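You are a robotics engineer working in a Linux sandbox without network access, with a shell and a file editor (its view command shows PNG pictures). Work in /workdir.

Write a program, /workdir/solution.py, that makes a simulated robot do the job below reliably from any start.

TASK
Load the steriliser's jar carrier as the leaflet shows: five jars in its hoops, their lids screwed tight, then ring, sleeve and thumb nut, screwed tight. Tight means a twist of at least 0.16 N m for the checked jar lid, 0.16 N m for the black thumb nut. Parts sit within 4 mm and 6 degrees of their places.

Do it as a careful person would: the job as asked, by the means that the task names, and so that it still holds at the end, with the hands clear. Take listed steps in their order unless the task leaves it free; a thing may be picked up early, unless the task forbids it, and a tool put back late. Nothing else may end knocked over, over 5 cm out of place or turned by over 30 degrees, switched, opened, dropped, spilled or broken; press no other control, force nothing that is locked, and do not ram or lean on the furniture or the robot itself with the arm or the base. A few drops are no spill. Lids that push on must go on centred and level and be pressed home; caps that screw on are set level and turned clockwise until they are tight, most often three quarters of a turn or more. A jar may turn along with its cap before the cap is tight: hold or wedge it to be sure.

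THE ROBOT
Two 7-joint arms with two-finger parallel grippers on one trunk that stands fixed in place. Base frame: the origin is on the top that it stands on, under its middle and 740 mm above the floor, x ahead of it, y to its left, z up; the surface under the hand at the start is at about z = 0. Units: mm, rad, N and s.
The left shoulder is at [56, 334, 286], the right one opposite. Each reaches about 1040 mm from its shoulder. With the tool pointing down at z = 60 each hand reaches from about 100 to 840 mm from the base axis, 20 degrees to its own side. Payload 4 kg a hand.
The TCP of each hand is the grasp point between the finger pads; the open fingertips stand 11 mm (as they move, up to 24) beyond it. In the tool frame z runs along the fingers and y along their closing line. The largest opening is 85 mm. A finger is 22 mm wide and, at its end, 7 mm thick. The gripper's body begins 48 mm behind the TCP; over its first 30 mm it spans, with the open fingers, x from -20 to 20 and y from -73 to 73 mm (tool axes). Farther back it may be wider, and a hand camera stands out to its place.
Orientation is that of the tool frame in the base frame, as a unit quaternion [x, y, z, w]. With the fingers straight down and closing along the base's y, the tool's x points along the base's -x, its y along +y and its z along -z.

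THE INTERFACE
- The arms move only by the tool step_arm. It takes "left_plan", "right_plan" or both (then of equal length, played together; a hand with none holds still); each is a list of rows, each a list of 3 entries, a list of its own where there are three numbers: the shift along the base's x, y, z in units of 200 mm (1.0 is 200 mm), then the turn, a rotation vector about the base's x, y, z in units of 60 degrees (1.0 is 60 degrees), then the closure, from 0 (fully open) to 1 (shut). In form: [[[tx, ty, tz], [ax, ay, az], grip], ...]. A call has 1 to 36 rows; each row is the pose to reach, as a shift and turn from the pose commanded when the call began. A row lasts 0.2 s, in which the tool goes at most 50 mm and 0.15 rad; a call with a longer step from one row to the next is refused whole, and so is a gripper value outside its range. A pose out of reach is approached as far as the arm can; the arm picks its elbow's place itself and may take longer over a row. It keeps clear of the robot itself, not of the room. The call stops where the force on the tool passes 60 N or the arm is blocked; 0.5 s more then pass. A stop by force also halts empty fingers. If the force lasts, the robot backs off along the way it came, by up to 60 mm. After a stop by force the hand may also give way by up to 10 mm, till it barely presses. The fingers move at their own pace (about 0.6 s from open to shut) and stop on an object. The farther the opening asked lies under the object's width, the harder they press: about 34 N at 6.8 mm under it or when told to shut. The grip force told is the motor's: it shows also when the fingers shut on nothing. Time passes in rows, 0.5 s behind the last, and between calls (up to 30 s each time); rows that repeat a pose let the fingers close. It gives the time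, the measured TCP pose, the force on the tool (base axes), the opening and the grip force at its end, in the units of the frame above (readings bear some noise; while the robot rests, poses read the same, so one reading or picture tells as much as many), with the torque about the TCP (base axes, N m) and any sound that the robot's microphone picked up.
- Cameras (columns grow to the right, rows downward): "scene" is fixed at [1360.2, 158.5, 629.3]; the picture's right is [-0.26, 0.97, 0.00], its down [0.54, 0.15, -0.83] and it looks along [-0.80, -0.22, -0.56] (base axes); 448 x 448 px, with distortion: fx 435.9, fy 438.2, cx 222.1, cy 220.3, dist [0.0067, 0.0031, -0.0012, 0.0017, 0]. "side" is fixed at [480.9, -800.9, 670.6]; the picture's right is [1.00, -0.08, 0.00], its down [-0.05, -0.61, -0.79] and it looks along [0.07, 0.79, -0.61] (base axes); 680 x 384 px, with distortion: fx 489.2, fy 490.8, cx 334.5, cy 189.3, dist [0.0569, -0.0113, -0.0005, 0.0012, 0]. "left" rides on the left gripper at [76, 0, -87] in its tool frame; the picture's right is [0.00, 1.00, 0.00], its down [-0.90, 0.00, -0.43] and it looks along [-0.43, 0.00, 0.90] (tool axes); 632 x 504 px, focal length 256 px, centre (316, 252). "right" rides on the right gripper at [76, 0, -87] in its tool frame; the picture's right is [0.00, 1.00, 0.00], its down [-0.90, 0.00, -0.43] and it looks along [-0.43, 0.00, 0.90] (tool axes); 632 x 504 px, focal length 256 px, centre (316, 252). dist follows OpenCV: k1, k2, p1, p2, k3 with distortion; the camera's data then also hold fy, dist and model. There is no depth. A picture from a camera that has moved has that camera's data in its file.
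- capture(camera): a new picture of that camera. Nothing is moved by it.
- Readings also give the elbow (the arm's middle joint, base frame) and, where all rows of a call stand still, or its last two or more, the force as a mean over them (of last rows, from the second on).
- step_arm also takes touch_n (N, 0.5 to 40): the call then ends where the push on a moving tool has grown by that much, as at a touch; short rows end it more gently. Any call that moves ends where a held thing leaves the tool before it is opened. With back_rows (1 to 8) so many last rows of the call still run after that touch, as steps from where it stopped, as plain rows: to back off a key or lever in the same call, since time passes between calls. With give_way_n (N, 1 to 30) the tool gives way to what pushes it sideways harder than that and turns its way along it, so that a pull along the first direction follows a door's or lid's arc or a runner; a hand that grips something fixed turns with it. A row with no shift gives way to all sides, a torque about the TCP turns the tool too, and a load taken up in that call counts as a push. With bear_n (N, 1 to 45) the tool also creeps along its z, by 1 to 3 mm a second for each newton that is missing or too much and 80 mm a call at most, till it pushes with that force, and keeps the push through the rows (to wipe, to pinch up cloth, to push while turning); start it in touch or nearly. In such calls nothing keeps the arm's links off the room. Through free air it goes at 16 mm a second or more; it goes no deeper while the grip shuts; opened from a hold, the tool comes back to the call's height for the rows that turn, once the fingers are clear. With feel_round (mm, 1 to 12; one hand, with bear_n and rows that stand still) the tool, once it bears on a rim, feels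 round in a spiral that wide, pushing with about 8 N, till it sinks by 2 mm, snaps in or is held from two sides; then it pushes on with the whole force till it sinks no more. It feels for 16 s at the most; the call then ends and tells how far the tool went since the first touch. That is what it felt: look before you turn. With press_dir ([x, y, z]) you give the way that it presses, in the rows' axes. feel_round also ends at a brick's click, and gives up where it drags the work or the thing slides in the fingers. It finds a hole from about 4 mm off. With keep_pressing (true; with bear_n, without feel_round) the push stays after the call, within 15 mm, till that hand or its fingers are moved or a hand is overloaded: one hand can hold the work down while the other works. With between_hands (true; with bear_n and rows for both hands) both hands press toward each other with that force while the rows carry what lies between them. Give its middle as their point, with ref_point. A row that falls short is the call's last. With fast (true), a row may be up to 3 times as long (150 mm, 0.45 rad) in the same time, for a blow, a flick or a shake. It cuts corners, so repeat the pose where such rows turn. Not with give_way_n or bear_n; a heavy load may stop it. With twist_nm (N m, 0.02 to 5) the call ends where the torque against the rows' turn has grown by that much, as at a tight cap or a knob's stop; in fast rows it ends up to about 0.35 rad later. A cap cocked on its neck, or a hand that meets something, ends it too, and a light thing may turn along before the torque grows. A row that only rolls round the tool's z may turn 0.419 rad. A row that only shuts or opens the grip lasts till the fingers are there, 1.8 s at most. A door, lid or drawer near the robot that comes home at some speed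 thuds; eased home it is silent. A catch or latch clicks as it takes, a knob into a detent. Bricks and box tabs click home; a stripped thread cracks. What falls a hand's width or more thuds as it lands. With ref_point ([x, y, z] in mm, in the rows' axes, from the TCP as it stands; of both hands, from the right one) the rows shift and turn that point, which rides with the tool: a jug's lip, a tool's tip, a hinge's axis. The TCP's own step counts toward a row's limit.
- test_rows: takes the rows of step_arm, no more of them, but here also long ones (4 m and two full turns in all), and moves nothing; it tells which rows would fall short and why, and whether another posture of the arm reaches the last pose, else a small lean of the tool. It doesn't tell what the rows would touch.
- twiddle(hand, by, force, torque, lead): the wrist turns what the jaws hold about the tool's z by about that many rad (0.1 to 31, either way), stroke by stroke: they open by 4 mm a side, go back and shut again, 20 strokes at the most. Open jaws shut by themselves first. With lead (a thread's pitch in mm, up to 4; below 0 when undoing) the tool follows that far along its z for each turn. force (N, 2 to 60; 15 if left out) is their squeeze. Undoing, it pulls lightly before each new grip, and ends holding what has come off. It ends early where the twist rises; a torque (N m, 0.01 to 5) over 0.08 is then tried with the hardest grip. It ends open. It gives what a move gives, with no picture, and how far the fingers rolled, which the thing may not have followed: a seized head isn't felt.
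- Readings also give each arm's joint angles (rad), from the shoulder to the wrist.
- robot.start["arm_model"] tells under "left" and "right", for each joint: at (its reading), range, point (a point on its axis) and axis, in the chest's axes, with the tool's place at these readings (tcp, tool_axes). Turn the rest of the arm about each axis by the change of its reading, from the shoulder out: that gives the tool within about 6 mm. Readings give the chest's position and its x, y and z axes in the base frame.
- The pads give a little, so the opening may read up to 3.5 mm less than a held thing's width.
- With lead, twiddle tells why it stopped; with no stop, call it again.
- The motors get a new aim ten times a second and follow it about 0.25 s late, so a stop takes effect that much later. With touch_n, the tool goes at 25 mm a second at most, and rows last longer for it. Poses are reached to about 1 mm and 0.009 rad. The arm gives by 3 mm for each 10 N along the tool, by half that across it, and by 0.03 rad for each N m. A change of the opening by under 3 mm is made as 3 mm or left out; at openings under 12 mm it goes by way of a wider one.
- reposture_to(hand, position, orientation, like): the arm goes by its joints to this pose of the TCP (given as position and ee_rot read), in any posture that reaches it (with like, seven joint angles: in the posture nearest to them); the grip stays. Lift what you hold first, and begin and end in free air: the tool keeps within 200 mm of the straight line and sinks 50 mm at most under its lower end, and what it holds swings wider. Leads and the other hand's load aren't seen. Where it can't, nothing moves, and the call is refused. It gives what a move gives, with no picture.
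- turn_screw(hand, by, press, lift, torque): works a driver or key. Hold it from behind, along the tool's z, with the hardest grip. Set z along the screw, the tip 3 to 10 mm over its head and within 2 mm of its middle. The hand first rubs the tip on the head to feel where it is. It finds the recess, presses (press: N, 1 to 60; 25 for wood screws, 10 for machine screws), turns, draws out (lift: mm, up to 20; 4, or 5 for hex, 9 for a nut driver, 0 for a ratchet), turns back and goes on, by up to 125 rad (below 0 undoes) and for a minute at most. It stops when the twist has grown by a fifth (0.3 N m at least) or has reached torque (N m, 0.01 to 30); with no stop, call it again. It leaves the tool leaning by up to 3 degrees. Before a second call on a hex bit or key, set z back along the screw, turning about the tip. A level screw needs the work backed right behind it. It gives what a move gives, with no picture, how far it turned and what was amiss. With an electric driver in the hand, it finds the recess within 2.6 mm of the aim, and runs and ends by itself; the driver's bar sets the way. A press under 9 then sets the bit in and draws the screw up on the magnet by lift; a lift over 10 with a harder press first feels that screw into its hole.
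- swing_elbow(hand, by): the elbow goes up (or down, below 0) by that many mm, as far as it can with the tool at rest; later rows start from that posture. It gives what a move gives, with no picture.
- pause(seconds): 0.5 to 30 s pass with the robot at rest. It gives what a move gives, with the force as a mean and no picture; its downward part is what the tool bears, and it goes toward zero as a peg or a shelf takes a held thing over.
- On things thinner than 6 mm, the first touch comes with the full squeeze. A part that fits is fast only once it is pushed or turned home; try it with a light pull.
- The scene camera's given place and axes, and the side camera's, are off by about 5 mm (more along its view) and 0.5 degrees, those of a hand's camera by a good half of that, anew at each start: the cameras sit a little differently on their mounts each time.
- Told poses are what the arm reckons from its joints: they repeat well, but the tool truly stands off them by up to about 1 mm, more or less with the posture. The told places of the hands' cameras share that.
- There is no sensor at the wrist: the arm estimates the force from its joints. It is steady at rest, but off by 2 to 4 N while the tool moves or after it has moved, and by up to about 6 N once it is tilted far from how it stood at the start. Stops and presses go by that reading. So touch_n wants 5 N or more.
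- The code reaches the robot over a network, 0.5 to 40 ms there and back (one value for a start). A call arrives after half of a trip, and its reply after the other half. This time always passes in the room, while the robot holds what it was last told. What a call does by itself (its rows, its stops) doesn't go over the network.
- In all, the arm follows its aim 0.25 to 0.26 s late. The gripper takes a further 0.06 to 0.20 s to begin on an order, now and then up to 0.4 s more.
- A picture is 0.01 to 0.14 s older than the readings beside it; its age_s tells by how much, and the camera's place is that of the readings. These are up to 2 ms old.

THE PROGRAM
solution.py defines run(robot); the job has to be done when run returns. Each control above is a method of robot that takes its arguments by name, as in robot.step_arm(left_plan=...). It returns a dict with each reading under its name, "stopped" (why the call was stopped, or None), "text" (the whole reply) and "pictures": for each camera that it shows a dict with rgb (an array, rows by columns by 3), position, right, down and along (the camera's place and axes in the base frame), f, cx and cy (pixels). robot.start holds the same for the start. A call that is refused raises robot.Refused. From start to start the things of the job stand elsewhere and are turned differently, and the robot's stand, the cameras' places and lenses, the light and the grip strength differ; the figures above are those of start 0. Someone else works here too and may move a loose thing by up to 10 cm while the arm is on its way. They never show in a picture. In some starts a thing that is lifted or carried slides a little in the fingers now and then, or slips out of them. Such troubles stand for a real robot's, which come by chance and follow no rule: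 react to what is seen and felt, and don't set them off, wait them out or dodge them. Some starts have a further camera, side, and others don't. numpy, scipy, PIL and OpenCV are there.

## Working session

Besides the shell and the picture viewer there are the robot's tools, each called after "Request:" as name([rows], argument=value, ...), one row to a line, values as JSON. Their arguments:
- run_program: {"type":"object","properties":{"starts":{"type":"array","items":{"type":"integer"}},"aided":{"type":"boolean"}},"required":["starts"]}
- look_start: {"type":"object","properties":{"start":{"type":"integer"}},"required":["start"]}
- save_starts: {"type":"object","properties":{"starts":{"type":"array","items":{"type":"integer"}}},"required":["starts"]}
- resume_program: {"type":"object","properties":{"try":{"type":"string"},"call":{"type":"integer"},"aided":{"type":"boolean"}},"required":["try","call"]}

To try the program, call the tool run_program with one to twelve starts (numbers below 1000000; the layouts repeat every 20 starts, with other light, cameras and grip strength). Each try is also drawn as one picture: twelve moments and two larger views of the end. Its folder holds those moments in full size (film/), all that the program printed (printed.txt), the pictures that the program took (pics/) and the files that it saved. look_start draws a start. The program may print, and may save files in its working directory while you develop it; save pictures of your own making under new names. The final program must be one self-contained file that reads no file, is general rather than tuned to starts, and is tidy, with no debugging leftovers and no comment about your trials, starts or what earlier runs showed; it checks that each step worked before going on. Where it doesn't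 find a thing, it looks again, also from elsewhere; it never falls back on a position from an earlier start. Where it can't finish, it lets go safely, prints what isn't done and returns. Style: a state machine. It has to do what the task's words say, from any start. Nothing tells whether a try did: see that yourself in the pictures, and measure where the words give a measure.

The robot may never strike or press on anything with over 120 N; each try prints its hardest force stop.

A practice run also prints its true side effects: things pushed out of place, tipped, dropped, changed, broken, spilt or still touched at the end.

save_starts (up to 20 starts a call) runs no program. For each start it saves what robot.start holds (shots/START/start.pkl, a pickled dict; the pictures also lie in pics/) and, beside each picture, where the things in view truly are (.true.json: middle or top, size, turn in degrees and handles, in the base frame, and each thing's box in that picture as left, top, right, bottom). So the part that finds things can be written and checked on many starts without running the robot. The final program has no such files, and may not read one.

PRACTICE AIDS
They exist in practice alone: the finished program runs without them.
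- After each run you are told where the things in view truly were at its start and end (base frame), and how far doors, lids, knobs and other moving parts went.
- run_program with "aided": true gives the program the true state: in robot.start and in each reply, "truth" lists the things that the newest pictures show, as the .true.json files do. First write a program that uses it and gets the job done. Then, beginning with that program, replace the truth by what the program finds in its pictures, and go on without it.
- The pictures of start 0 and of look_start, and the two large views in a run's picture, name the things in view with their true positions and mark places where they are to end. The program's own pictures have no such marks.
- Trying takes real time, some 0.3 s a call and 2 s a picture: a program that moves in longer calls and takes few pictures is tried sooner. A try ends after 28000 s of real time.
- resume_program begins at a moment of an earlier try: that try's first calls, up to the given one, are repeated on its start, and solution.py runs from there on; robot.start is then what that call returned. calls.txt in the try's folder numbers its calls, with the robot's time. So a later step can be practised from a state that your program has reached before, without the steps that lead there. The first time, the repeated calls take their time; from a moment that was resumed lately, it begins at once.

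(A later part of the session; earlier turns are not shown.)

```bash
cd /workdir; sed -n 1,330p src/b_world.py
```

```text
# ---------------------------------------------------------------- the things and the room they take

SIZES = {"jar": (27.0, 66.0), "lid": (26.0, 10.5), "ring": (74.0, 22.0), "sleeve": (10.0, 40.0), "nut": (16.0, 17.0),
         "post": (4.0, 70.0)}
COUNTS = {"jar": 5, "lid": 5, "ring": 1, "sleeve": 1, "nut": 1}
HUB_RADIUS, RING_THICKNESS, COLLAR_RADIUS = 11.0, 3.0, 8.5
BOARD_TOP, BOARD_HALF = 12.0, vec(345, 170)
PLATE_TOP, PLATE_RADIUS = 20.4, 103.0
HOOP_TOP, HOOP_RADIUS, HOOP_CIRCLE = 48.0, 33.0, 66.0
POST_TOP, POST_RADIUS = 171.0, 4.0
SEATS = {"jar": PLATE_TOP, "lid": 80.3, "ring": 88.3, "sleeve": 110.3, "nut": 159.0}
ENTRIES = {"jar": HOOP_TOP, "lid": 86.4, "ring": POST_TOP, "sleeve": POST_TOP, "nut": POST_TOP, "post": POST_TOP}
SCREWED_DOWN = {"lid": 77.8, "nut": 150.6}
LEAFLET_SIZE, LEAFLET_LEAN = vec(420, 193, 265), 133.0
EASY_REACH, TABLE_SIDE, SHELF_TOP = 695.0, 625.0, 385.0
FIFTH = 2 * np.pi / 5


class Trouble(Exception):
    """A step did not work out."""


class Thing:
    """A round part: its middle, its axis (foot to top), its turn about the vertical and its slot in the carrier."""

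    def __init__(self, kind, centre, axis=UP, spin=0.0, slot=None):
        self.kind, self.centre, self.axis, self.spin = kind, np.array(centre, float), unit(axis), spin
        self.radius, self.height = SIZES[kind]
        self.slot, self.screwed, self.tight = slot, False, False

    def __repr__(self):
        return "%s at (%.1f, %.1f, %.1f), tilted %.0f deg" % (self.kind, *self.centre, math.degrees(self.tilt))

    @property
    def fitted(self):
        return self.slot is not None

    @property
    def flat(self):
        return self.kind in ("lid", "nut", "ring")

    @property
    def tilt(self):
        return angle_between(self.axis, UP)

    @property
    def leaning(self):
        return abs(math.sin(2 * self.tilt)) > 0.38

    @property
    def lying(self):
        return self.tilt > 0.7 and not self.flat

    @property
    def look(self):
        """The name of its outline; a sleeve with one end raised shows that end as a standing one does."""
        return "lying " + self.kind if self.lying and (self.kind == "jar" or self.tilt > 1.35) else self.kind

    @property
    def top(self):
        return self.centre + self.axis * self.height / 2

    @property
    def foot(self):
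        return self.centre - self.axis * self.height / 2

    @property
    def grip_width(self):
        return 2 * (HUB_RADIUS if self.kind == "ring" else self.radius)

    def moved(self, R, shift):
        spin = bearing(swing(UP, R @ self.axis).T @ R @ swing(UP, self.axis) @ heading(self.spin))
        return Thing(self.kind, R @ self.centre + shift, R @ self.axis, spin)

    def held_from(self, pose):
        """The same thing in the frame of a tool pose."""
        return self.moved(pose[1].T, -pose[1].T @ pose[0])

    def adopt(self, other):
        self.centre, self.axis, self.spin = other.centre, other.axis, other.spin

    def cylinders(self):
        if self.kind != "ring":
            return [(self.centre, self.axis, self.radius, self.height / 2)]
        return [(self.centre, self.axis, HUB_RADIUS, self.height / 2),
                (self.foot + self.axis * RING_THICKNESS / 2, self.axis, self.radius, RING_THICKNESS / 2)]

    def shell(self):
        """Points on the outside, for clearance checks."""
        rims = [circle(c + a * h * end, a, r, 12 if r < 40 else 30)
                for c, a, r, h in self.cylinders() for end in ((-1, 0, 1) if h > 10 else (-1, 1))]
        return np.vstack(rims + [self.foot[None]])


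def circle(centre, axis, radius, count):
    u, v = across(axis)
    t = np.arange(count)[:, None] * 2 * np.pi / count
    return centre + radius * (np.cos(t) * u + np.sin(t) * v)


class Flat:
    """The place and turn of something that stands level: carrier, board or leaflet."""

    def __init__(self, x, y, yaw):
        self.centre, self.yaw = vec(x, y, 0), float(yaw)

    def __repr__(self):
        return "(%.1f, %.1f), turned %.1f deg" % (*self.centre[:2], math.degrees(self.yaw))

    def to_base(self, local):
        return np.asarray(local) @ rot(self.yaw * UP).T + self.centre

    def to_local(self, points):
        return (np.asarray(points) - self.centre) @ rot(self.yaw * UP)


def box_distance(local, half):
    d = np.abs(local) - half
    return np.linalg.norm(np.maximum(d, 0), axis=-1) + np.minimum(d.max(-1), 0)


class World:
    """What is known of the table."""

    def __init__(self):
        self.things = []
        self.carrier = self.board = self.leaflet = None
        self.pegs = []

    def of(self, kind, fitted=None):
        return [t for t in self.things if t.kind == kind and fitted in (None, t.fitted)]

    def fitted(self):
        return [t for t in self.things if t.fitted]

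    def in_slot(self, kind, slot):
        return next((t for t in self.of(kind) if t.slot == slot), None)

    def free_slots(self, kind):
        return [slot for slot in range(COUNTS[kind]) if self.in_slot(kind, slot) is None]

    def hoop(self, slot):
        return self.carrier.centre + HOOP_CIRCLE * heading(self.carrier.yaw + slot * FIFTH)

    def seat(self, kind, slot):
        """A part as it stands when it has just been set in its slot."""
        place = self.hoop(slot) if kind in ("jar", "lid") else self.carrier.centre
        if kind == "lid" and self.in_slot("jar", slot):
            place = self.in_slot("jar", slot).centre
        return Thing(kind, at_height(place, SEATS[kind] + SIZES[kind][1] / 2), UP, self.carrier.yaw, slot)

    def move_carrier(self, carrier):
        """Takes a new place of the carrier over, for the parts in it as well."""
        old = self.carrier or carrier
        self.carrier = Flat(*carrier.centre[:2], old.yaw + wrap(5 * (carrier.yaw - old.yaw)) / 5)
        R = rot((self.carrier.yaw - old.yaw) * UP)
        for thing in self.fitted():
            thing.adopt(thing.moved(R, carrier.centre - R @ old.centre))

    def ring_turn(self, ring):
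        """How far the ring's spokes are turned from the hoops."""
        return wrap(5 * (ring.spin - self.carrier.yaw)) / 5

    def within_board(self, p):
        """How far a place lies inside the board's edge; below zero outside."""
        return -float(box_distance(self.board.to_local(p)[:2], BOARD_HALF))

    def floor(self, p):
        return BOARD_TOP if self.within_board(p) > 0 else 0.0

    def distance(self, points, skip=()):
        """Distance of points from the nearest thing; skip may name things, "floor" and "carrier"."""
        shapes = [(vec(-90, 0, 330), unit(vec(-0.3, 0, 1)), 75, 400), (vec(0, 0, 45), UP, 75, 45)]
        shapes += [c for t in self.things if t not in skip for c in t.cylinders()]
        shapes += [(at_height(peg, 19), UP, 5, 7) for peg in self.pegs]
        if self.carrier is not None and "carrier" not in skip:
            standing = [(self.carrier.centre, PLATE_RADIUS, PLATE_TOP), (self.carrier.centre, POST_RADIUS, POST_TOP)]
            standing += [(self.hoop(slot), HOOP_RADIUS, HOOP_TOP) for slot in range(COUNTS["jar"])]
            shapes += [(at_height(place, top / 2), UP, radius, top / 2) for place, radius, top in standing]
        centres, axes, radii, halves = (np.array(column) for column in zip(*shapes))
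        flat = points.reshape(-1, 3)
        along = flat @ axes.T - (centres * axes).sum(1)
        square = (flat ** 2).sum(1)[:, None] - 2 * flat @ centres.T + (centres ** 2).sum(1)
        side, end = np.sqrt(np.maximum(square - along ** 2, 0)) - radii, np.abs(along) - halves
        d = np.where((side > 0) & (end > 0), np.sqrt(side ** 2 + end ** 2), np.maximum(side, end)).min(1)
        d = np.minimum(d, np.maximum(TABLE_SIDE - np.abs(flat[:, 1]), flat[:, 2] - SHELF_TOP))
        if "floor" not in skip:
            d = np.minimum(d, flat[:, 2])
            if self.board is not None:
                d = np.minimum(d, box_distance(self.board.to_local(flat), vec(*BOARD_HALF, BOARD_TOP)))
        return np.minimum(d, self.leaflet_distance(flat)).reshape(points.shape[:-1])

    def relief(self, places, reach, skip=()):
        """Height of the highest thing within reach of each place."""
        places = np.pad(places[..., :2], [(0, 0)] * (places.ndim - 1) + [(0, 1)])
        discs = [(vec(60, 330, 0), 65, 400), (vec(60, -330, 0), 65, 400), (vec(0, 0, 0), 90, 400),
                 (self.carrier.centre, PLATE_RADIUS, HOOP_TOP), (self.carrier.centre, POST_RADIUS, POST_TOP)]
        discs += [(peg, 5, 26) for peg in self.pegs]
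        for centre, axis, radius, half in [c for t in self.things if t not in skip for c in t.cylinders()]:
            lean = math.hypot(*axis[:2])
            discs.append((centre, math.hypot(radius, half * lean), centre[2] + half * abs(axis[2]) + radius * lean))
        height = np.where(box_distance(self.board.to_local(places)[..., :2], BOARD_HALF) < reach, BOARD_TOP, 0.0)
        for centre, radius, top in discs:
            near = np.linalg.norm(places[..., :2] - centre[:2], axis=-1) < radius + reach
            height = np.where(near, np.maximum(height, top), height)
        near = box_distance(self.leaflet.to_local(places)[..., :2], LEAFLET_SIZE[:2] / 2) < reach + 25
        return np.where(near, LEAFLET_SIZE[2], height)

    def low_way(self, start, goal, reach, skip, shoulder, cell=10.0):
        """A way, as seen from above, that keeps over low ground, over the board and within an arm's reach."""
        low = np.minimum(start, goal)[:2] - 260
        count = ((np.maximum(start, goal)[:2] + 260 - low) / cell).astype(int)
        places = low + cell * np.stack(np.indices(count), axis=-1)
        inside = -box_distance(self.board.to_local(np.pad(places, ((0, 0), (0, 0), (0, 1))))[..., :2], BOARD_HALF)
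        toll = 1 + np.clip(1 - inside / 50, 0, 3) + np.maximum(self.relief(places, reach + 7, skip) - 14, 0) / 6
        farthest = max(EASY_REACH, gap(start, shoulder), gap(goal, shoulder))
        toll += np.maximum(np.linalg.norm(places - shoulder[:2], axis=-1) - farthest, 0)
        index = np.arange(toll.size).reshape(toll.shape)[2:-2, 2:-2].ravel()
        hops = [(0, 1), (1, 0), (1, 1), (1, -1), (1, 2), (1, -2), (2, 1), (2, -1)]
        ends = np.concatenate([index + i * count[1] + j for i, j in hops])
        lengths = np.repeat([math.hypot(*hop) for hop in hops], len(index))
        index = np.tile(index, len(hops))
        graph = sparse.csr_matrix((lengths * (toll.flat[index] + toll.flat[ends]), (index, ends)), (toll.size,) * 2)
        first, last = (np.ravel_multi_index(np.round((p[:2] - low) / cell).astype(int), count) for p in (start, goal))
        before = dijkstra(graph, False, first, return_predecessors=True)[1]
        nodes = [last]
        while nodes[-1] != first:
            nodes.append(before[nodes[-1]])
        way = np.vstack([start[:2], places.reshape(-1, 2)[nodes[-2:0:-1]], goal[:2]])
        way[1:-1] = ndimage.uniform_filter1d(way, 3, axis=0)[1:-1]
        return way

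    def leaflet_distance(self, points):
        """The leaflet leans back towards its +y; until it is found it may be anywhere."""
        _, depth, height = LEAFLET_SIZE
        if self.leaflet is None:
            return points[:, 2] - height + 10
        local = self.leaflet.to_local(points)
        face = (local + (0, depth / 2, 0)) @ unit(vec(0, -height, LEAFLET_LEAN))
        return np.maximum(box_distance(local - UP * height / 2, LEAFLET_SIZE / 2), face) - 4


# ---------------------------------------------------------------- the arms

FULL_OPENING, SQUEEZE, RETREAT = 85.0, 8.0, 50.0


def fingertip(opening):
    """How far the fingertips stand beyond the TCP."""
    return float(np.interp(opening, [0, 20, 32, 52, 60, 72, 85], [24, 24, 23.3, 20.5, 18.7, 15.4, 11]))


def hand_spheres(opening):
    """Spheres (x, y, z, radius) in the tool frame that cover the gripper."""
    y, tip, shut = opening / 2, fingertip(opening), 1 - opening / FULL_OPENING
    half = [(x, y + out, tip - back, 0) for x in (-11, 0, 11)
            for out, back in ((0, 0), (7, 0), (0, 12), (12, 10), (0, 25), (13, 24), (0, 38), (14, 38))]
    outer = np.linspace(vec(y + 24, tip - 54), vec(62 - 7 * shut ** 2, -88 + 23 * shut), 4)
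    inner = np.linspace(vec(y + 8, tip - 48), vec(13, -82), 4)
    half += [(x, a, b, 10) for x in (-8, 8) for a, b in np.vstack([outer, inner])]
    half += [(0, 10, -66, 18), (0, 28, -82, 20), (-42, 4, -92, 15), (-42, 4, -110, 15), (58, 24, -153, 25)]
    half += [(27 * math.cos(a), 27 * math.sin(a), -108, 13) for a in np.radians([22, 67, 112, 157])]
    middle = [(82, 0, -99, 20), (52, 0, -114, 11), (58, 0, -153, 25)]
    middle += [(0, 0, z, 41) for z in (-135, -170, -205, -240, -275)]
    return np.vstack([half, np.array(half) * vec(1, -1, 1, 1), middle])


def link_spheres(points):
    """Centres and radii of spheres that cover the links, from the foot to the wrist."""
    shoulder, elbow, wrist = points[:, 1], points[:, 3], points[:, 5]
    foot = points[:, 0] * vec(1, 1, 0)
    centres = [foot + UP * z for z in (25, 70, 115, 160, 205)] + [shoulder]
    centres += [shoulder + (elbow - shoulder) * k / 7 for k in range(1, 8)]
    centres += [elbow + (wrist - elbow) * k / 6 for k in range(1, 7)]
    radii = vec(58, 58, 56, 56, 62, 80, 70, 60, 54, 54, 58, 66, 76, 64, 54, 48, 48, 52, 60)
    return np.stack(centres, axis=1), radii


def between(start, end, count):
    """Evenly spaced poses after start, up to end."""
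    turn = rotvec(end[1] @ start[1].T)
    return [(start[0] + (end[0] - start[0]) * k / count, rot(turn * k / count) @ start[1])
            for k in range(1, count + 1)]


def steps_between(start, end, shift, turn):
    return int(max(norm(end[0] - start[0]) / shift, norm(rotvec(end[1] @ start[1].T)) / turn)) + 1


class Rig:
    """The robot with its newest reading."""

    def __init__(self, robot, world):
        self.robot, self.world, self.reading = robot, world, robot.start
        self.hands = [Hand(self, "left"), Hand(self, "right")]

    def call(self, name, **arguments):
        try:
            reply = getattr(self.robot, name)(**arguments)
        except self.robot.Refused as refusal:
            raise Trouble("%s was refused: %s" % (name, refusal))
        self.reading = {**self.reading, **reply}
        return reply


class Hand:
    """One arm: where it can go without touching anything, and moving it there."""

    def __init__(self, rig, side):
        self.rig, self.world, self.side = rig, rig.world, side
        self.chain = Chain(rig.reading["arm_model"][side], np.array(rig.reading["chest position"]))
        self.aim, self.asked = self.pose, self.opening
        self.load = self.held = None
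        self.mount = np.zeros(6)
        way = 1 if side == "left" else -1
        self.parked = min(self.chain.postures(vec(300, 500 * way, 410), tool(-0.6 * way)), key=lambda q: abs(q[2]))
        self.random = np.random.default_rng(0)

    def read(self, name):
        return np.array(self.rig.reading["%s_%s" % (self.side, name)], float)

    @property
    def pose(self):
        return self.read("position"), Rotation.from_quat(self.read("ee_rot")).as_matrix()

    @property
    def joints(self):
        return self.read("joint angles")
```

```bash
cd /workdir; sed -n 330,583p src/b_world.py
```

```text
        return self.read("joint angles")

    @property
    def opening(self):
        return float(self.read("gripper_width"))

    def twist_about(self, place):
        """The torque on the tool about the vertical through a place."""
        return float((self.read("torque") + np.cross((self.pose[0] - place) / 1000, self.read("wrist_force")))[2])

    @property
    def carried(self):
        return self.held.moved(self.pose[1], self.pose[0])

    def take(self, thing):
        """Notes that the fingers have closed on a thing, which centres it between them."""
        self.load, self.held = thing, thing.held_from(self.pose)
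        spin = self.carried.spin
        self.held.centre[1], self.held.axis = 0, unit(self.held.axis * (1, 0, 1))
        self.held = Thing(thing.kind, self.carried.centre, self.carried.axis, spin).held_from(self.pose)

    def take_by_its_end(self):
        """Grips a load anew that has slid until the fingers caught a thinner part; it may hang by its very top."""
        self.set_opening(self.opening - SQUEEZE)
        held = self.held
        hanging = held.centre + held.axis * ((UP * fingertip(self.opening) - held.top) @ held.axis)
        self.held = Thing(held.kind, hanging, held.axis, held.spin)

    @property
    def presses(self):
        return self.read("gripper_force") > 2

    def grips(self, thing):
        """Whether the fingers press on something as wide as this thing."""
        return self.read("gripper_force") > 10 and -4 < self.opening - thing.grip_width < 3

    def look(self):
        return View(self.rig.call("capture", camera=self.side)["pictures"][self.side], self.mount, self.opening)

    @property
    def other(self):
        return next(hand for hand in self.rig.hands if hand is not self)

    def spheres(self, q, opening=None):
        p, R, points, _ = self.chain.forward(q)
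        hand = hand_spheres(self.opening if opening is None else opening)
        links, radii = link_spheres(points)
        return p[:, None] + hand[:, :3] @ R.transpose(0, 2, 1), hand[:, 3], links, radii

    def link_room(self, q, beside=None):
        """Room from the arm's links to the things and to the robot itself, the other arm being parked or beside."""
        hand, hand_radii, links, radii = self.spheres(q)
        room = (self.world.distance(links[:, 6:]) - radii[6:]).min(1)
        big = hand_radii >= 15
        moving, moving_radii = np.hstack([links[:, 6:], hand[:, big]]), np.r_[radii[6:], hand_radii[big]]
        own = np.linalg.norm(moving[:, 11:, None] - links[:, None, :8], axis=-1) - moving_radii[11:, None] - radii[:8]
        theirs, _, their_links, _ = self.other.spheres(self.other.parked if beside is None else beside)
        fixed = np.vstack([their_links[0], theirs[0, big]])
        fixed_radii = np.r_[radii[:6] - 10, radii[6:] + 25, hand_radii[big] + 25]
        apart = np.linalg.norm(moving[:, :, None] - fixed, axis=-1) - moving_radii[:, None] - fixed_radii
        return np.minimum(room, np.minimum(own.min((1, 2)) + 10, apart.min((1, 2))))

    def travel_room(self, q):
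        """Room of the whole arm with its load."""
        p, R, _, _ = self.chain.forward(q)
        hand = hand_spheres(self.opening)
        if self.load is not None:
            hand = np.vstack([hand, np.pad(self.held.shell(), ((0, 0), (0, 1)))])
        points = p[:, None] + hand[:, :3] @ R.transpose(0, 2, 1)
        room = (self.world.distance(points, [self.load]) - hand[:, 3]).min(1)
        return np.minimum(room, self.link_room(q, self.other.joints))

    def follow(self, q, poses, spare=1.0):
        """Of postures at the first pose, those that get along straight lines through the others with some spare."""
        start = q = q[self.link_room(q) > 2 + 5 * spare] if len(q) else q
        slack = self.chain.slack(q)
        for a, b in zip(poses, poses[1:]):
            for p, R in between(a, b, steps_between(a, b, 60, 0.5)):
                if not len(q):
                    break
                q, good = self.chain.refine(q, p, R)
                good &= (self.chain.slack(q) > 0.05 + 0.07 * spare) & (q[:, 3] > 0.25 + 0.2 * spare)
                good &= self.link_room(q) > 2 + 5 * spare
                start, q, slack = start[good], q[good], np.minimum(slack, self.chain.slack(q))[good]
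        return start, slack

    def posture_for(self, poses, origin=None):
        """The best posture from which to go through these poses, and its cost; None where there is none."""
        q, slack = self.follow(self.chain.postures(*poses[0]), poses)
        if not len(q):
            return None, math.inf
        origin = self.joints if origin is None else origin
        change = np.abs(q - origin)
        cost = (change.max(1) + 0.15 * change.sum(1) + 0.8 * np.abs(q[:, 2]) + 6 * np.maximum(0.3 - slack, 0)
                + 3 * np.maximum(0.7 - q[:, 3], 0) + np.maximum(50 - self.link_room(q), 0) / 25)
        return q[cost.argmin()], float(cost.min())

    def trace(self, poses, **stops):
        """Passes through poses, one in each row; tells whether a stop that was asked for ended that."""
        grip = float(np.clip(1 - self.asked / FULL_OPENING, 0, 1))
        for first in range(0, len(poses), 36):
            part, (p, R) = poses[first:first + 36], self.aim
            rows = [[((q - p) / 200).tolist(), (rotvec(S @ R.T) / (np.pi / 3)).tolist(), grip] for q, S in part]
            stopped = self.rig.call("step_arm", **{self.side + "_plan": rows}, **stops)["stopped"]
            if not stops and not stopped and not self.is_at(part[-1]):
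                self.rig.call("pause", seconds=1.0)
            missed = not stops and not self.is_at(part[-1])
            self.aim = self.pose if stopped or missed else part[-1]
            if missed or stopped and (not stops or self.load is not None and "left the tool" in stopped):
                raise Trouble("the %s hand did not get where it was sent (%s)" % (self.side, stopped))
            if stopped:
                return True
        return False

    def is_at(self, pose):
        return norm(self.pose[0] - pose[0]) < 3.5 and norm(rotvec(self.pose[1] @ pose[1].T)) < 0.04

    def line(self, p=None, R=None, opening=None, pace=45.0, turn=0.14, dwell=0, **stops):
        goal = (self.aim[0] if p is None else np.array(p, float), self.aim[1] if R is None else R)
        self.asked = self.asked if opening is None else float(np.clip(opening, 0, FULL_OPENING))
        return self.trace(between(self.aim, goal, steps_between(self.aim, goal, pace, turn)) + [goal] * dwell, **stops)

    def set_opening(self, opening):
        self.line(opening=opening, dwell=1, twist_nm=2)

    def reach(self, pose):
        """Brings the open fingers round a thing, and stops if they meet it."""
        if self.line(*pose, pace=8, touch_n=10) and norm(self.pose[0] - pose[0]) > 3:
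            raise Trouble("the %s fingers met something on their way" % self.side)

    def lower(self, z):
        """Goes down to a height, or until the load rests on something."""
        self.line(at_height(self.aim[0], z), pace=5, touch_n=6)

    def push(self, **means):
        """Bears lightly on the load, and then stays wherever that has taken the hand."""
        self.line(bear_n=8, **means)
        self.assume(self.joints, self.pose)

    def grip(self, thing):
        self.set_opening(thing.grip_width - SQUEEZE)
        if not self.grips(thing):
            raise Trouble("the %s fingers did not close on the %s" % (self.side, thing.kind))

    def let_go(self, back=RETREAT):
        """Opens the fingers and draws them back along themselves, and off the post if they are round that."""
        if self.presses:
            self.set_opening(self.opening + 11)
        self.load = None
        p = self.aim[0] - back * self.aim[1][:, 2]
        if self.world.carrier is not None and gap(p, self.world.carrier.centre) < 25:
            p[2] = max(p[2], POST_TOP + 44)
        if self.line(p, pace=30, twist_nm=2):
            self.line(p, pace=30, twist_nm=2)

    def free_between(self, a, b, room):
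        """Whether the way keeps the wanted room, or near its two ends at least the room that there is."""
        count = int(np.abs(b - a).max() / 0.12 + np.abs(b - a)[:4].max() / 0.03) + 2
        q = np.linspace(a, b, count)
        moved = np.linalg.norm(self.chain.forward(q)[0][:, None] - room[0], axis=-1)
        needed = np.minimum(room[2], (room[1] + 0.025 * min(room[2], 6) * moved).min(1))
        return all((self.travel_room(q[i::4]) >= needed[i::4]).all() for i in range(min(4, count)))

    def raised(self, q, lift):
        """A posture like q with the hand higher, or as much of that as the arm allows."""
        p, R, _, _ = self.chain.forward(q)
        up, good = self.chain.refine(q, p[0] + UP * lift, R[0], 14)
        if good[0] and self.chain.slack(up)[0] > 0.08 and up[0, 3] > 0.25:
            return up[0]
        return q - vec(0, np.sign(q[1]) * lift / max(gap(p[0], self.chain.shoulder), 300), 0, 0, 0, 0, 0)

    def route(self, goal, margin):
        """Postures to pass on a free way to the goal posture."""
        start = self.joints
        ends = np.array([start, goal])
        room = (self.chain.forward(ends)[0], self.travel_room(ends) - (1 if margin > 2 else 5), margin)
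        if room[1][1] < -4 * (margin <= 2):
            return None

        def shortened(way):
            kept = [way[0]]
            for here, after in zip(way[1:], way[2:]):
                if not self.free_between(kept[-1], after, room):
                    kept.append(here)
            return kept[1:] + [goal]

        if self.free_between(start, goal, room):
            return [goal]
        heights = room[0][:, 2]
        for level in sorted(set(heights.max() + vec(0, 45, 100)) | {240, 300, 370, 440}):
            tops = [self.raised(q, level - z) if level > z + 10 else q for q, z in zip((start, goal), heights)]
            way = [start, *tops, goal]
            if all(a is b or self.free_between(a, b, room) for a, b in zip(way, way[1:])):
                return shortened(way)
        way = self.explored(start, goal, room)
        return way and shortened(way)

    def explored(self, start, goal, room):
        """A way found by growing short free steps at random from both ends until they can be joined, or None."""
        trees = [[[q]] + [[q, up] for up in (self.raised(q, lift) for lift in (40, 120, 240))
                          if self.free_between(q, up, room)] for q in (start, goal)]
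        for k in range(400):
            own, other = trees[k % 2], trees[1 - k % 2]
            aim = (start + goal) / 2 + self.random.normal(size=7) * vec(0.9, 0.6, 0.9, 0.6, 0.8, 0.7, 1)
            way = min(own, key=lambda way: norm(way[-1] - aim))
            q = way[-1] + 0.5 * unit(aim - way[-1])
            if self.chain.slack(q) > 0.1 and q[3] > 0.3 and self.free_between(way[-1], q, room):
                own.append(way + [q])
                rest = min(other, key=lambda way: norm(way[-1] - q))
                if self.free_between(q, rest[-1], room):
                    return (own[-1] + rest[::-1])[::-1 if k % 2 else 1]
        return None

    def travel(self, goal):
        """Goes to a posture through free air, in pieces short enough to be followed as planned."""
        way = self.route(goal, 25) or self.route(goal, 14) or self.route(goal, 6) or self.route(goal, 1)
        if way is None:
            raise Trouble("the %s arm has no free way" % self.side)
        for q in way:
            start = self.joints
            if np.abs(q - start).max() < 0.01:
                continue
            for piece in np.linspace(start, q, self.pieces(start, q) + 1)[1:]:
                p, R, _, _ = self.chain.forward(piece)
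                self.assume(piece, (p[0], R[0]))

    def assume(self, q, pose):
        """Goes by the joints to a pose, in the posture nearest to q."""
        stopped = self.rig.call("reposture_to", hand=self.side, position=pose[0].tolist(), like=q.tolist(),
                                orientation=Rotation.from_matrix(pose[1]).as_quat().tolist())["stopped"]
        self.aim = pose
        if stopped or norm(self.pose[0] - pose[0]) > 4:
            self.aim = self.pose
            raise Trouble("the %s arm was held up on its way (%s)" % (self.side, stopped))

    def pieces(self, a, b):
        for count in range(1, 6):
            path = self.chain.forward(np.linspace(a, b, 8 * count + 1))[0]
            parts = [path[8 * i:8 * i + 9] for i in range(count)]
            if all(np.linalg.norm(part - np.linspace(part[0], part[-1], 9), axis=1).max() < 130
                   and part[:, 2].min() > min(part[0, 2], part[-1, 2]) - 30 for part in parts):
                return count
        return 6

    def park(self):
        if norm(self.pose[0] - self.chain.forward(self.parked)[0][0]) > 10:
            self.travel(self.parked)

    def go(self, poses):
        """Goes to the first of these poses in a posture from which the others can be reached."""
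        q, _ = self.posture_for(poses)
        if q is None:
            raise Trouble("the %s hand cannot reach there" % self.side)
        self.travel(q)
```

```bash
cd /workdir; sed -n 1,300p src/d_find.py
```

```text
# ---------------------------------------------------------------- the round parts, known by their outlines

NEAR, FAR, SIDE = range(3)
FINE, MEDIUM, COARSE = 0.7, 1.4, None


class Outline:
    """The edges of a round part.

    Each is given as (NEAR or FAR arc, or SIDE lines; height above the foot, or its span; radius; the end from
    which alone it shows, or 0; how light, redness and yellowness typically step outwards; how plain it is).
    """

    def __init__(self, look, density):
        rows, (size, height) = [], SIZES[look.split()[-1]]
        for arc, z, radius, end, *weights in EDGES[look]:
            low, high = z if arc == SIDE else (z, z)
            count = max(int((high - low if arc == SIDE else 3.2 * radius) * density / size), 4)
            for t in (np.arange(count) + 0.5) / count:
                level = low + (high - low) * t - height / 2
                if arc == SIDE:
                    rows += [(level, radius, 0, way, 0, 0, way * (high - low) / count, end, *weights)
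                             for way in (-1, 1)]
                elif arc == NEAR:
                    rows += [(level, radius, 0, 2 * t - 1, 0, 2 / count, 0, end, *weights)]
                else:
                    rows += [(level, radius, 2 * np.pi * t, 1 - 2 * t, 2 * np.pi / count, -2 / count, 0, end, *weights)]
        self.table = np.array(rows, np.float32).T
        self.weights = self.table[8:]

    def pieces(self, view, centres, axes):
        """Points and tangents in the camera's axes, for many poses at once."""
        level, radius, angle, by_limb, sweep, sweep_by_limb, rise, end = self.table[:8]
        place, frame = view.camera()
        centres, axes = ((centres - place) @ frame).astype(np.float32), (axes @ frame).astype(np.float32)
        above = -(centres * axes).sum(1, keepdims=True)
        facing = -centres - above * axes + np.float32(1e-3)
        away = np.linalg.norm(facing, axis=1, keepdims=True)
        facing /= away
        centres, axes, facing, beside = (a.T[..., None] for a in (centres, axes, facing, np.cross(axes, facing)))
        limb = np.arccos(np.minimum(radius / away, 1))
        angle = angle + by_limb * limb
        cos, sin = radius * np.cos(angle), radius * np.sin(angle)
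        tangents = (cos * beside - sin * facing) * (sweep + sweep_by_limb * limb) + rise * axes * (limb > 0)
        return centres + level * axes + cos * facing + sin * beside, tangents * ((above - level) * end >= 0)


EDGES = {
    "jar": [(NEAR, 66, 23.5, 0, 1.1, -.8, -.9, .6), (FAR, 66, 23.5, 1, 1.1, -1.1, -1.1, .8),
            (FAR, 66, 20.4, 1, -.5, .6, .7, .3), (FAR, 51.5, 23.5, 1, .8, -.4, -.3, .4),
            (NEAR, 44.2, 24.6, 0, 1.2, -1, -.4, .7), (NEAR, 3.5, 24.5, 0, -.4, .7, .4, .3),
            (NEAR, 2.5, 27, 0, 1, -.8, -.8, .8), (SIDE, (3, 51), 27.2, 0, .2, -.4, -.5, .5)],
    "lying jar": [(NEAR, 66, 23.4, 0, -.1, .4, .6, .4), (FAR, 66, 23.5, 1, .6, -.6, -.7, .7),
                  (NEAR, 52, 23.5, 0, -.5, .4, .4, .3), (NEAR, 44.2, 24.4, 0, .8, -.7, -.5, .5),
                  (NEAR, 4.5, 22.7, 0, .7, -.2, -.3, .4), (FAR, 4.5, 23, -1, .6, -.9, -.6, .4),
                  (NEAR, 1.5, 26.3, 0, .4, -.5, -.5, .3), (SIDE, (3, 51), 27.2, 0, .2, -.3, -.5, .7),
                  (SIDE, (6, 44), 24.7, 0, 0, .6, -.1, .3), (SIDE, (57, 66), 23.3, 0, -.7, .4, 0, .4)],
    "lid": [(NEAR, 10.4, 25.9, 1, 1.2, -1, -.5, .7), (FAR, 10.4, 25.9, 1, 1, -.4, -1.1, .6),
            (NEAR, .7, 26.2, 0, -.5, 1, -.6, .6), (SIDE, (0, 10.5), 26.5, 0, 0, .6, -.7, .3)],
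    "sleeve": [(NEAR, 39.5, 4.4, 1, -1.2, .7, -.1, .8), (FAR, 39.5, 4.4, 1, -1.1, .7, 0, .7),
               (NEAR, 40, 10, 0, 1, -.8, -.7, .7), (FAR, 40, 10.1, 1, .9, -.5, -.2, .7),
               (NEAR, 0, 9.7, 0, -.4, .7, .6, .5), (SIDE, (0, 40), 9.8, 0, -.1, .4, .4, .5)],
    "lying sleeve": [(NEAR, 40, 10, 0, -.9, .6, 0, .6), (FAR, 40, 10, 1, -.4, .5, .3, .3),
                     (NEAR, 0, 10, 0, .9, -.6, 0, .6), (FAR, 0, 10, -1, .4, -.5, -.3, .3),
                     (SIDE, (0, 40), 9.8, 0, .8, -.1, .3, .5)],
    "nut": [(NEAR, 17.2, 3.9, 1, -1.2, -.4, -.5, .8), (FAR, 17.2, 3.9, 1, -1.2, -.2, -.4, .7),
            (NEAR, 16.5, 15.2, 0, .3, -.7, -.7, .3), (FAR, 16, 15.2, 1, -.7, -.7, -.8, .6),
            (NEAR, 1.5, 15, 0, -.6, -.3, -.4, .3), (SIDE, (0, 17), 15.3, 0, -.7, -.5, -.6, .5)],
    "ring": [(NEAR, 22.3, 4, 1, -1.2, .3, .2, .8), (FAR, 22.3, 4, 1, -1.2, .3, .2, .8),
             (NEAR, 22, 11, 1, 1, -.6, -.5, .6), (FAR, 22, 11.3, 1, .8, -.8, -.8, .5),
             (NEAR, 3.3, 57.4, 1, -1.1, 1, 1, .7), (FAR, 3.3, 57.4, 1, -1, 1, 1, .7),
             (NEAR, 3.3, 74.2, 1, 1.1, -1.1, -1.1, .9), (FAR, 3.3, 74.2, 1, 1.1, -1.1, -1.1, .8)]}
OUTLINES = {(look, fine): Outline(look, 8 if fine else 2.2) for look in EDGES for fine in (False, True)}


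def agreement(look, sights, centres, axes, scale=FINE):
    """How well the pictures show a part's edges for each pose: about one where it is, zero elsewhere."""
    outline = OUTLINES[look, scale == FINE]
    total, usual = np.zeros(len(centres)), np.full(len(centres), 30.0)
    for view, seen in sights:
        pixels = view.project(centres)
        near = np.flatnonzero((np.abs(pixels / view.middle - 1) < 1.15).all(1))
        if len(near):
            found, length = view.along_edges(*outline.pieces(view, centres[near], axes[near]), scale, seen)
            total[near] += sum((edge * length) @ weight for edge, weight in zip(found, outline.weights))
            usual[near] += length @ (outline.weights ** 2).sum(0)
    return total / usual


def freedom(shifts=(), turns=()):
    """The ways in which a pose may vary, each as long as it is likely to."""
    return np.array([np.r_[shift, 0, 0, 0] for shift in shifts] + [np.r_[0, 0, 0, turn] for turn in turns])


def fit(thing, sights, ways, scale=FINE, rounds=12, count=120):
    """The pose near the thing's that agrees best with the pictures, and how well."""
    def poses(tries):
        change = tries @ ways
        return thing.centre + change[:, :3], Rotation.from_rotvec(change[:, 3:]).apply(thing.axis)

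    def score(tries):
        return agreement(thing.look, sights, *poses(tries), scale) - 0.002 * (tries ** 2).sum(1)

    best, value = climb(score, np.zeros(len(ways)), np.ones(len(ways)), rounds, count)
    centres, axes = poses(best[None])
    return Thing(thing.kind, centres[0], axes[0], thing.spin), value


def refit(thing, sights, ways):
    """Fits to blurred edges first and then to sharp ones."""
    rounds = 4 + len(ways)
    return fit(fit(thing, sights, ways, MEDIUM, rounds, 80)[0], sights, 0.45 * ways, FINE, rounds, 80)


def in_sight(view, thing, others):
    """Where the picture shows neither the gripper nor anything that stands in front of the thing."""
    lens = view.camera()[0]
    return view.beside([other for other in others if other is not thing
                        and norm(other.top - lens) < norm(thing.top - lens)])


# ---------------------------------------------------------------- straight edges: board, leaflet, spokes

def stitches(corners, weights, spacing):
    """Points and tangents along the lines from corner to corner, and how the edge there looks."""
    rows = []
    for a, b in zip(np.array(corners, float), np.array(corners[1:], float)):
        count = int(norm(b - a) / spacing) + 1
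        rows += [np.r_[a + (b - a) * (k + 0.5) / count, (b - a) / count, weights] for k in range(count)]
    return np.array(rows, np.float32).T


BOARD_EDGES = stitches([(*(BOARD_HALF - 1) * signs, BOARD_TOP) for signs in
                        ((-1, -1), (1, -1), (1, 1), (-1, 1), (-1, -1))], (-.3, -.1, -.55, .55), 22)
LEAFLET_EDGES = stitches([(-210, 38, 265), (-210, -95, 3), (210, -95, 3), (210, 38, 265)], (1, -1.1, -1.1, .8), 18)
SPOKE_EDGES = np.hstack([stitches([rot(k * FIFTH * UP) @ (x, 3.6 * side, 0) for x in (17, 54)[::-side]],
                                  (1, -1, -1, .7), 6) for k in range(5) for side in (-1, 1)])


def line_agreement(edges, sights, places, yaws, scale):
    """How well the pictures show these edges for each place and turn about the vertical."""
    turns = Rotation.from_rotvec(np.outer(yaws, UP)).as_matrix()
    total, usual = 0, 100
    for view, seen in sights:
        lens, frame = view.camera()
        local = (frame.T @ turns).astype(np.float32)
        points = local @ edges[:3] + ((places - lens) @ frame).astype(np.float32)[..., None]
        found, length = view.along_edges(*(a.transpose(1, 0, 2) for a in (points, local @ edges[3:6])), scale, seen)
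        total = total + sum((edge * length) @ weight for edge, weight in zip(found, edges[6:]))
        usual = usual + length @ (edges[6:] ** 2).sum(0)
    return total / np.sqrt(usual) / np.sqrt(len(sights))


def search_flat(edges, views, centre, yaws, alongs, acrosses):
    """The board or the leaflet: first the line it stands along, then its place on that line."""
    sights = [(view, view.clear) for view in views]

    def score(tries, scale=MEDIUM):
        at = complex(*centre[:2]) + (tries[:, 0] + 1j * tries[:, 1]) * np.exp(1j * tries[:, 2])
        return line_agreement(edges, sights, np.column_stack([at.real, at.imag, 0 * at.real]), tries[:, 2], scale)

    def better(start):
        tries = start + np.outer(alongs, (1, 0, 0))
        rough, _ = climb(score, tries[score(tries).argmax()], (8, 4, 0.02), 6, 64)
        return climb(lambda tries: score(tries, FINE), rough, (2, 1.5, 0.005), 6, 64)

    tries = np.stack(np.meshgrid([0.0], acrosses, yaws), -1).reshape(-1, 3)
    (along, side, yaw), value = max(map(better, peaks(tries * (1, 1, 300), score(tries), 20, 5) / (1, 1, 300)),
                                    key=lambda result: result[1])
    return Flat(*(centre + rot(yaw * UP) @ (along, side, 0))[:2], yaw), value


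def peaks(places, values, apart, count):
    """The best places, each at some distance from the better ones."""
    kept, values = [], values.copy()
    while len(kept) < count and values.max() > -np.inf:
        kept.append(places[values.argmax()])
        values[np.linalg.norm(places[:, :3] - kept[-1][:3], axis=1) < apart] = -np.inf
    return np.array(kept)


def find_furniture(world, views):
    """Finds the board under the carrier and the leaflet behind it."""
    board, sure = search_flat(BOARD_EDGES, views, world.carrier.centre, np.arange(0, np.pi, 0.015),
                              np.arange(-250, 251, 5.0), np.arange(-90, 91, 5.0))
    if heading(board.yaw + np.pi / 2) @ board.centre > 0:
        board.yaw -= np.pi
    leaflet, surer = search_flat(LEAFLET_EDGES, views, board.to_base((0, 330, 0)),
                                 board.yaw + np.arange(-0.5, 0.5, 0.018), np.arange(-300, 301, 5.0),
                                 np.arange(-100, 140, 4.0))
    if sure < 6.5 or surer < 11.5:
        raise Trouble("the board or the leaflet could not be made out")
    world.board, world.leaflet, world.pegs = board, leaflet, [board.to_base((320, 10, 0))]


def spokes_turn(ring, sights):
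    """The ring's turn about the vertical."""
    yaws = np.arange(0, FIFTH, 0.01)
    places = np.tile(ring.foot + UP * RING_THICKNESS, (len(yaws), 1))
    return float(yaws[line_agreement(SPOKE_EDGES, sights, places, yaws, FINE).argmax()])


# ---------------------------------------------------------------- looking for parts

AXES = np.eye(3)


def astride(world, kind, places):
    """Centres and axes of a flat part that leans from the table on the board's edge."""
    radius, height = SIZES[kind]
    local = world.board.to_local(places)[:, :2]
    beyond = np.abs(local) - BOARD_HALF
    out = np.maximum(beyond, 0) + 1e-3 * (beyond == beyond.max(1, keepdims=True))
    away = np.linalg.norm(out, axis=1)
    out = np.pad(np.sign(local) * out / away[:, None], ((0, 0), (0, 1))) @ rot(world.board.yaw * UP).T
    tilt = np.full(len(places), 0.4)
    for _ in range(4):
        tilt = np.arctan2(BOARD_TOP, away - height / 2 * np.sin(tilt) + radius * np.cos(tilt))
    sin, cos = np.sin(tilt)[:, None], np.cos(tilt)[:, None]
    return places * (1, 1, 0) + UP * (radius * sin + height / 2 * cos), UP * cos + out * sin


def lying_poses(kind, feet, slope, sweep):
    """Centres and axes of a long part that lies over these places, with its top end raised by slope."""
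    radius, height = SIZES[kind]
    axes = np.array([math.cos(slope) * heading(a) + math.sin(slope) * UP for a in np.arange(0, sweep, np.pi / 9)])
    centres = feet + UP * (radius * math.cos(slope) + height / 2 * math.sin(abs(slope)))
    return np.repeat(centres, len(axes), axis=0), np.tile(axes, (len(feet), 1))


def resting_poses(world, look, places):
    """Centres and axes that a part may have at these places, on the table, on the board or on the board's edge."""
    kind = look.split()[-1]
    radius, height = SIZES[kind]
    inside = -box_distance(world.board.to_local(places)[:, :2], BOARD_HALF)
    floor = places + np.outer(inside > 0, UP * BOARD_TOP)
    edge = places[(inside < 2) & (inside > -max(radius, height / 2))]
    if look == kind:
        poses = [(floor + UP * height / 2, np.tile(UP, (len(places), 1)))]
    else:
        poses = [lying_poses(kind, floor, 0, 2 * np.pi if kind == "jar" else np.pi)]
    if kind in ("lid", "nut"):
        poses.append(astride(world, kind, edge))
    poses += [lying_poses(kind, edge, slope, 2 * np.pi)
              for slope in {"sleeve": [0.45], "lying jar": [0.26, -0.26]}.get(look, [])]
    return tuple(np.vstack(column) for column in zip(*poses))


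def at_rest(world, thing, sights):
    """The best fit among the poses near the thing's in which it would plainly rest, and how well it fits."""
    inside, results = world.within_board(thing.centre), []
    for floor in {BOARD_TOP * (inside > margin) for margin in (-4, 4)}:
        if thing.lying:
            lying = Thing(thing.kind, at_height(thing.centre, floor + thing.radius), at_height(thing.axis, 0))
            results.append(refit(lying, sights, freedom(AXES[:2] * 1.5, [UP * 0.03])))
        else:
            level = Thing(thing.kind, at_height(thing.centre, floor + thing.height / 2))
            results.append(refit(level, sights, freedom(AXES[:2] * 2.5)))
    if thing.kind == "lid" and -thing.radius < inside < 3:
        def poses(tries):
            return astride(world, thing.kind, np.pad(tries, ((0, 0), (0, 1))))

        best, value = climb(lambda tries: agreement(thing.look, sights, *poses(tries)), thing.centre[:2], (2, 2), 7, 64)
        results.append((Thing(thing.kind, *(column[0] for column in poses(best[None]))), value))
    return max(results, key=lambda result: result[1])


def on_its_collar(world, nut, sights):
    """The best fit near a leaning nut's pose in which its collar touches the ground, and how well it fits."""
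    floor = world.floor(nut.foot + COLLAR_RADIUS * unit(at_height(nut.axis, 0)))

    def poses(tries):
        axes = Rotation.from_rotvec(tries[:, 2:] @ across(nut.axis)).apply(nut.axis)
        z = floor + COLLAR_RADIUS * np.hypot(*axes[:, :2].T) + nut.height / 2 * axes[:, 2]
        return np.column_stack([tries[:, :2], z]), axes

    best, value = climb(lambda tries: agreement("nut", sights, *poses(tries)), (*nut.centre[:2], 0, 0),
                        (2, 2, 0.1, 0.1), 10, 80)
    return Thing("nut", *(column[0] for column in poses(best[None]))), value


def sights_of(thing, views, others):
    """The nearest views that show the thing, each with what of it is not hidden."""
    views = sorted((view for view in views if view.shows(thing.centre)),
                   key=lambda view: norm(view.camera()[0] - thing.centre))
    return [(view, in_sight(view, thing, others)) for view in views[:5]]


def plain_in(view, thing, others):
    """Whether one picture by itself shows the thing."""
    return fit(thing, [(view, in_sight(view, thing, others))], freedom(AXES * 0.5), FINE, 4, 40)[1] > 0.45


def settle(world, thing, views, others):
    """Fits a loose part to the views, and tells how well it fits; it leans only where that shows clearly."""
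    sights = sights_of(thing, views, others)
    if not sights:
        return thing, 0.0
```

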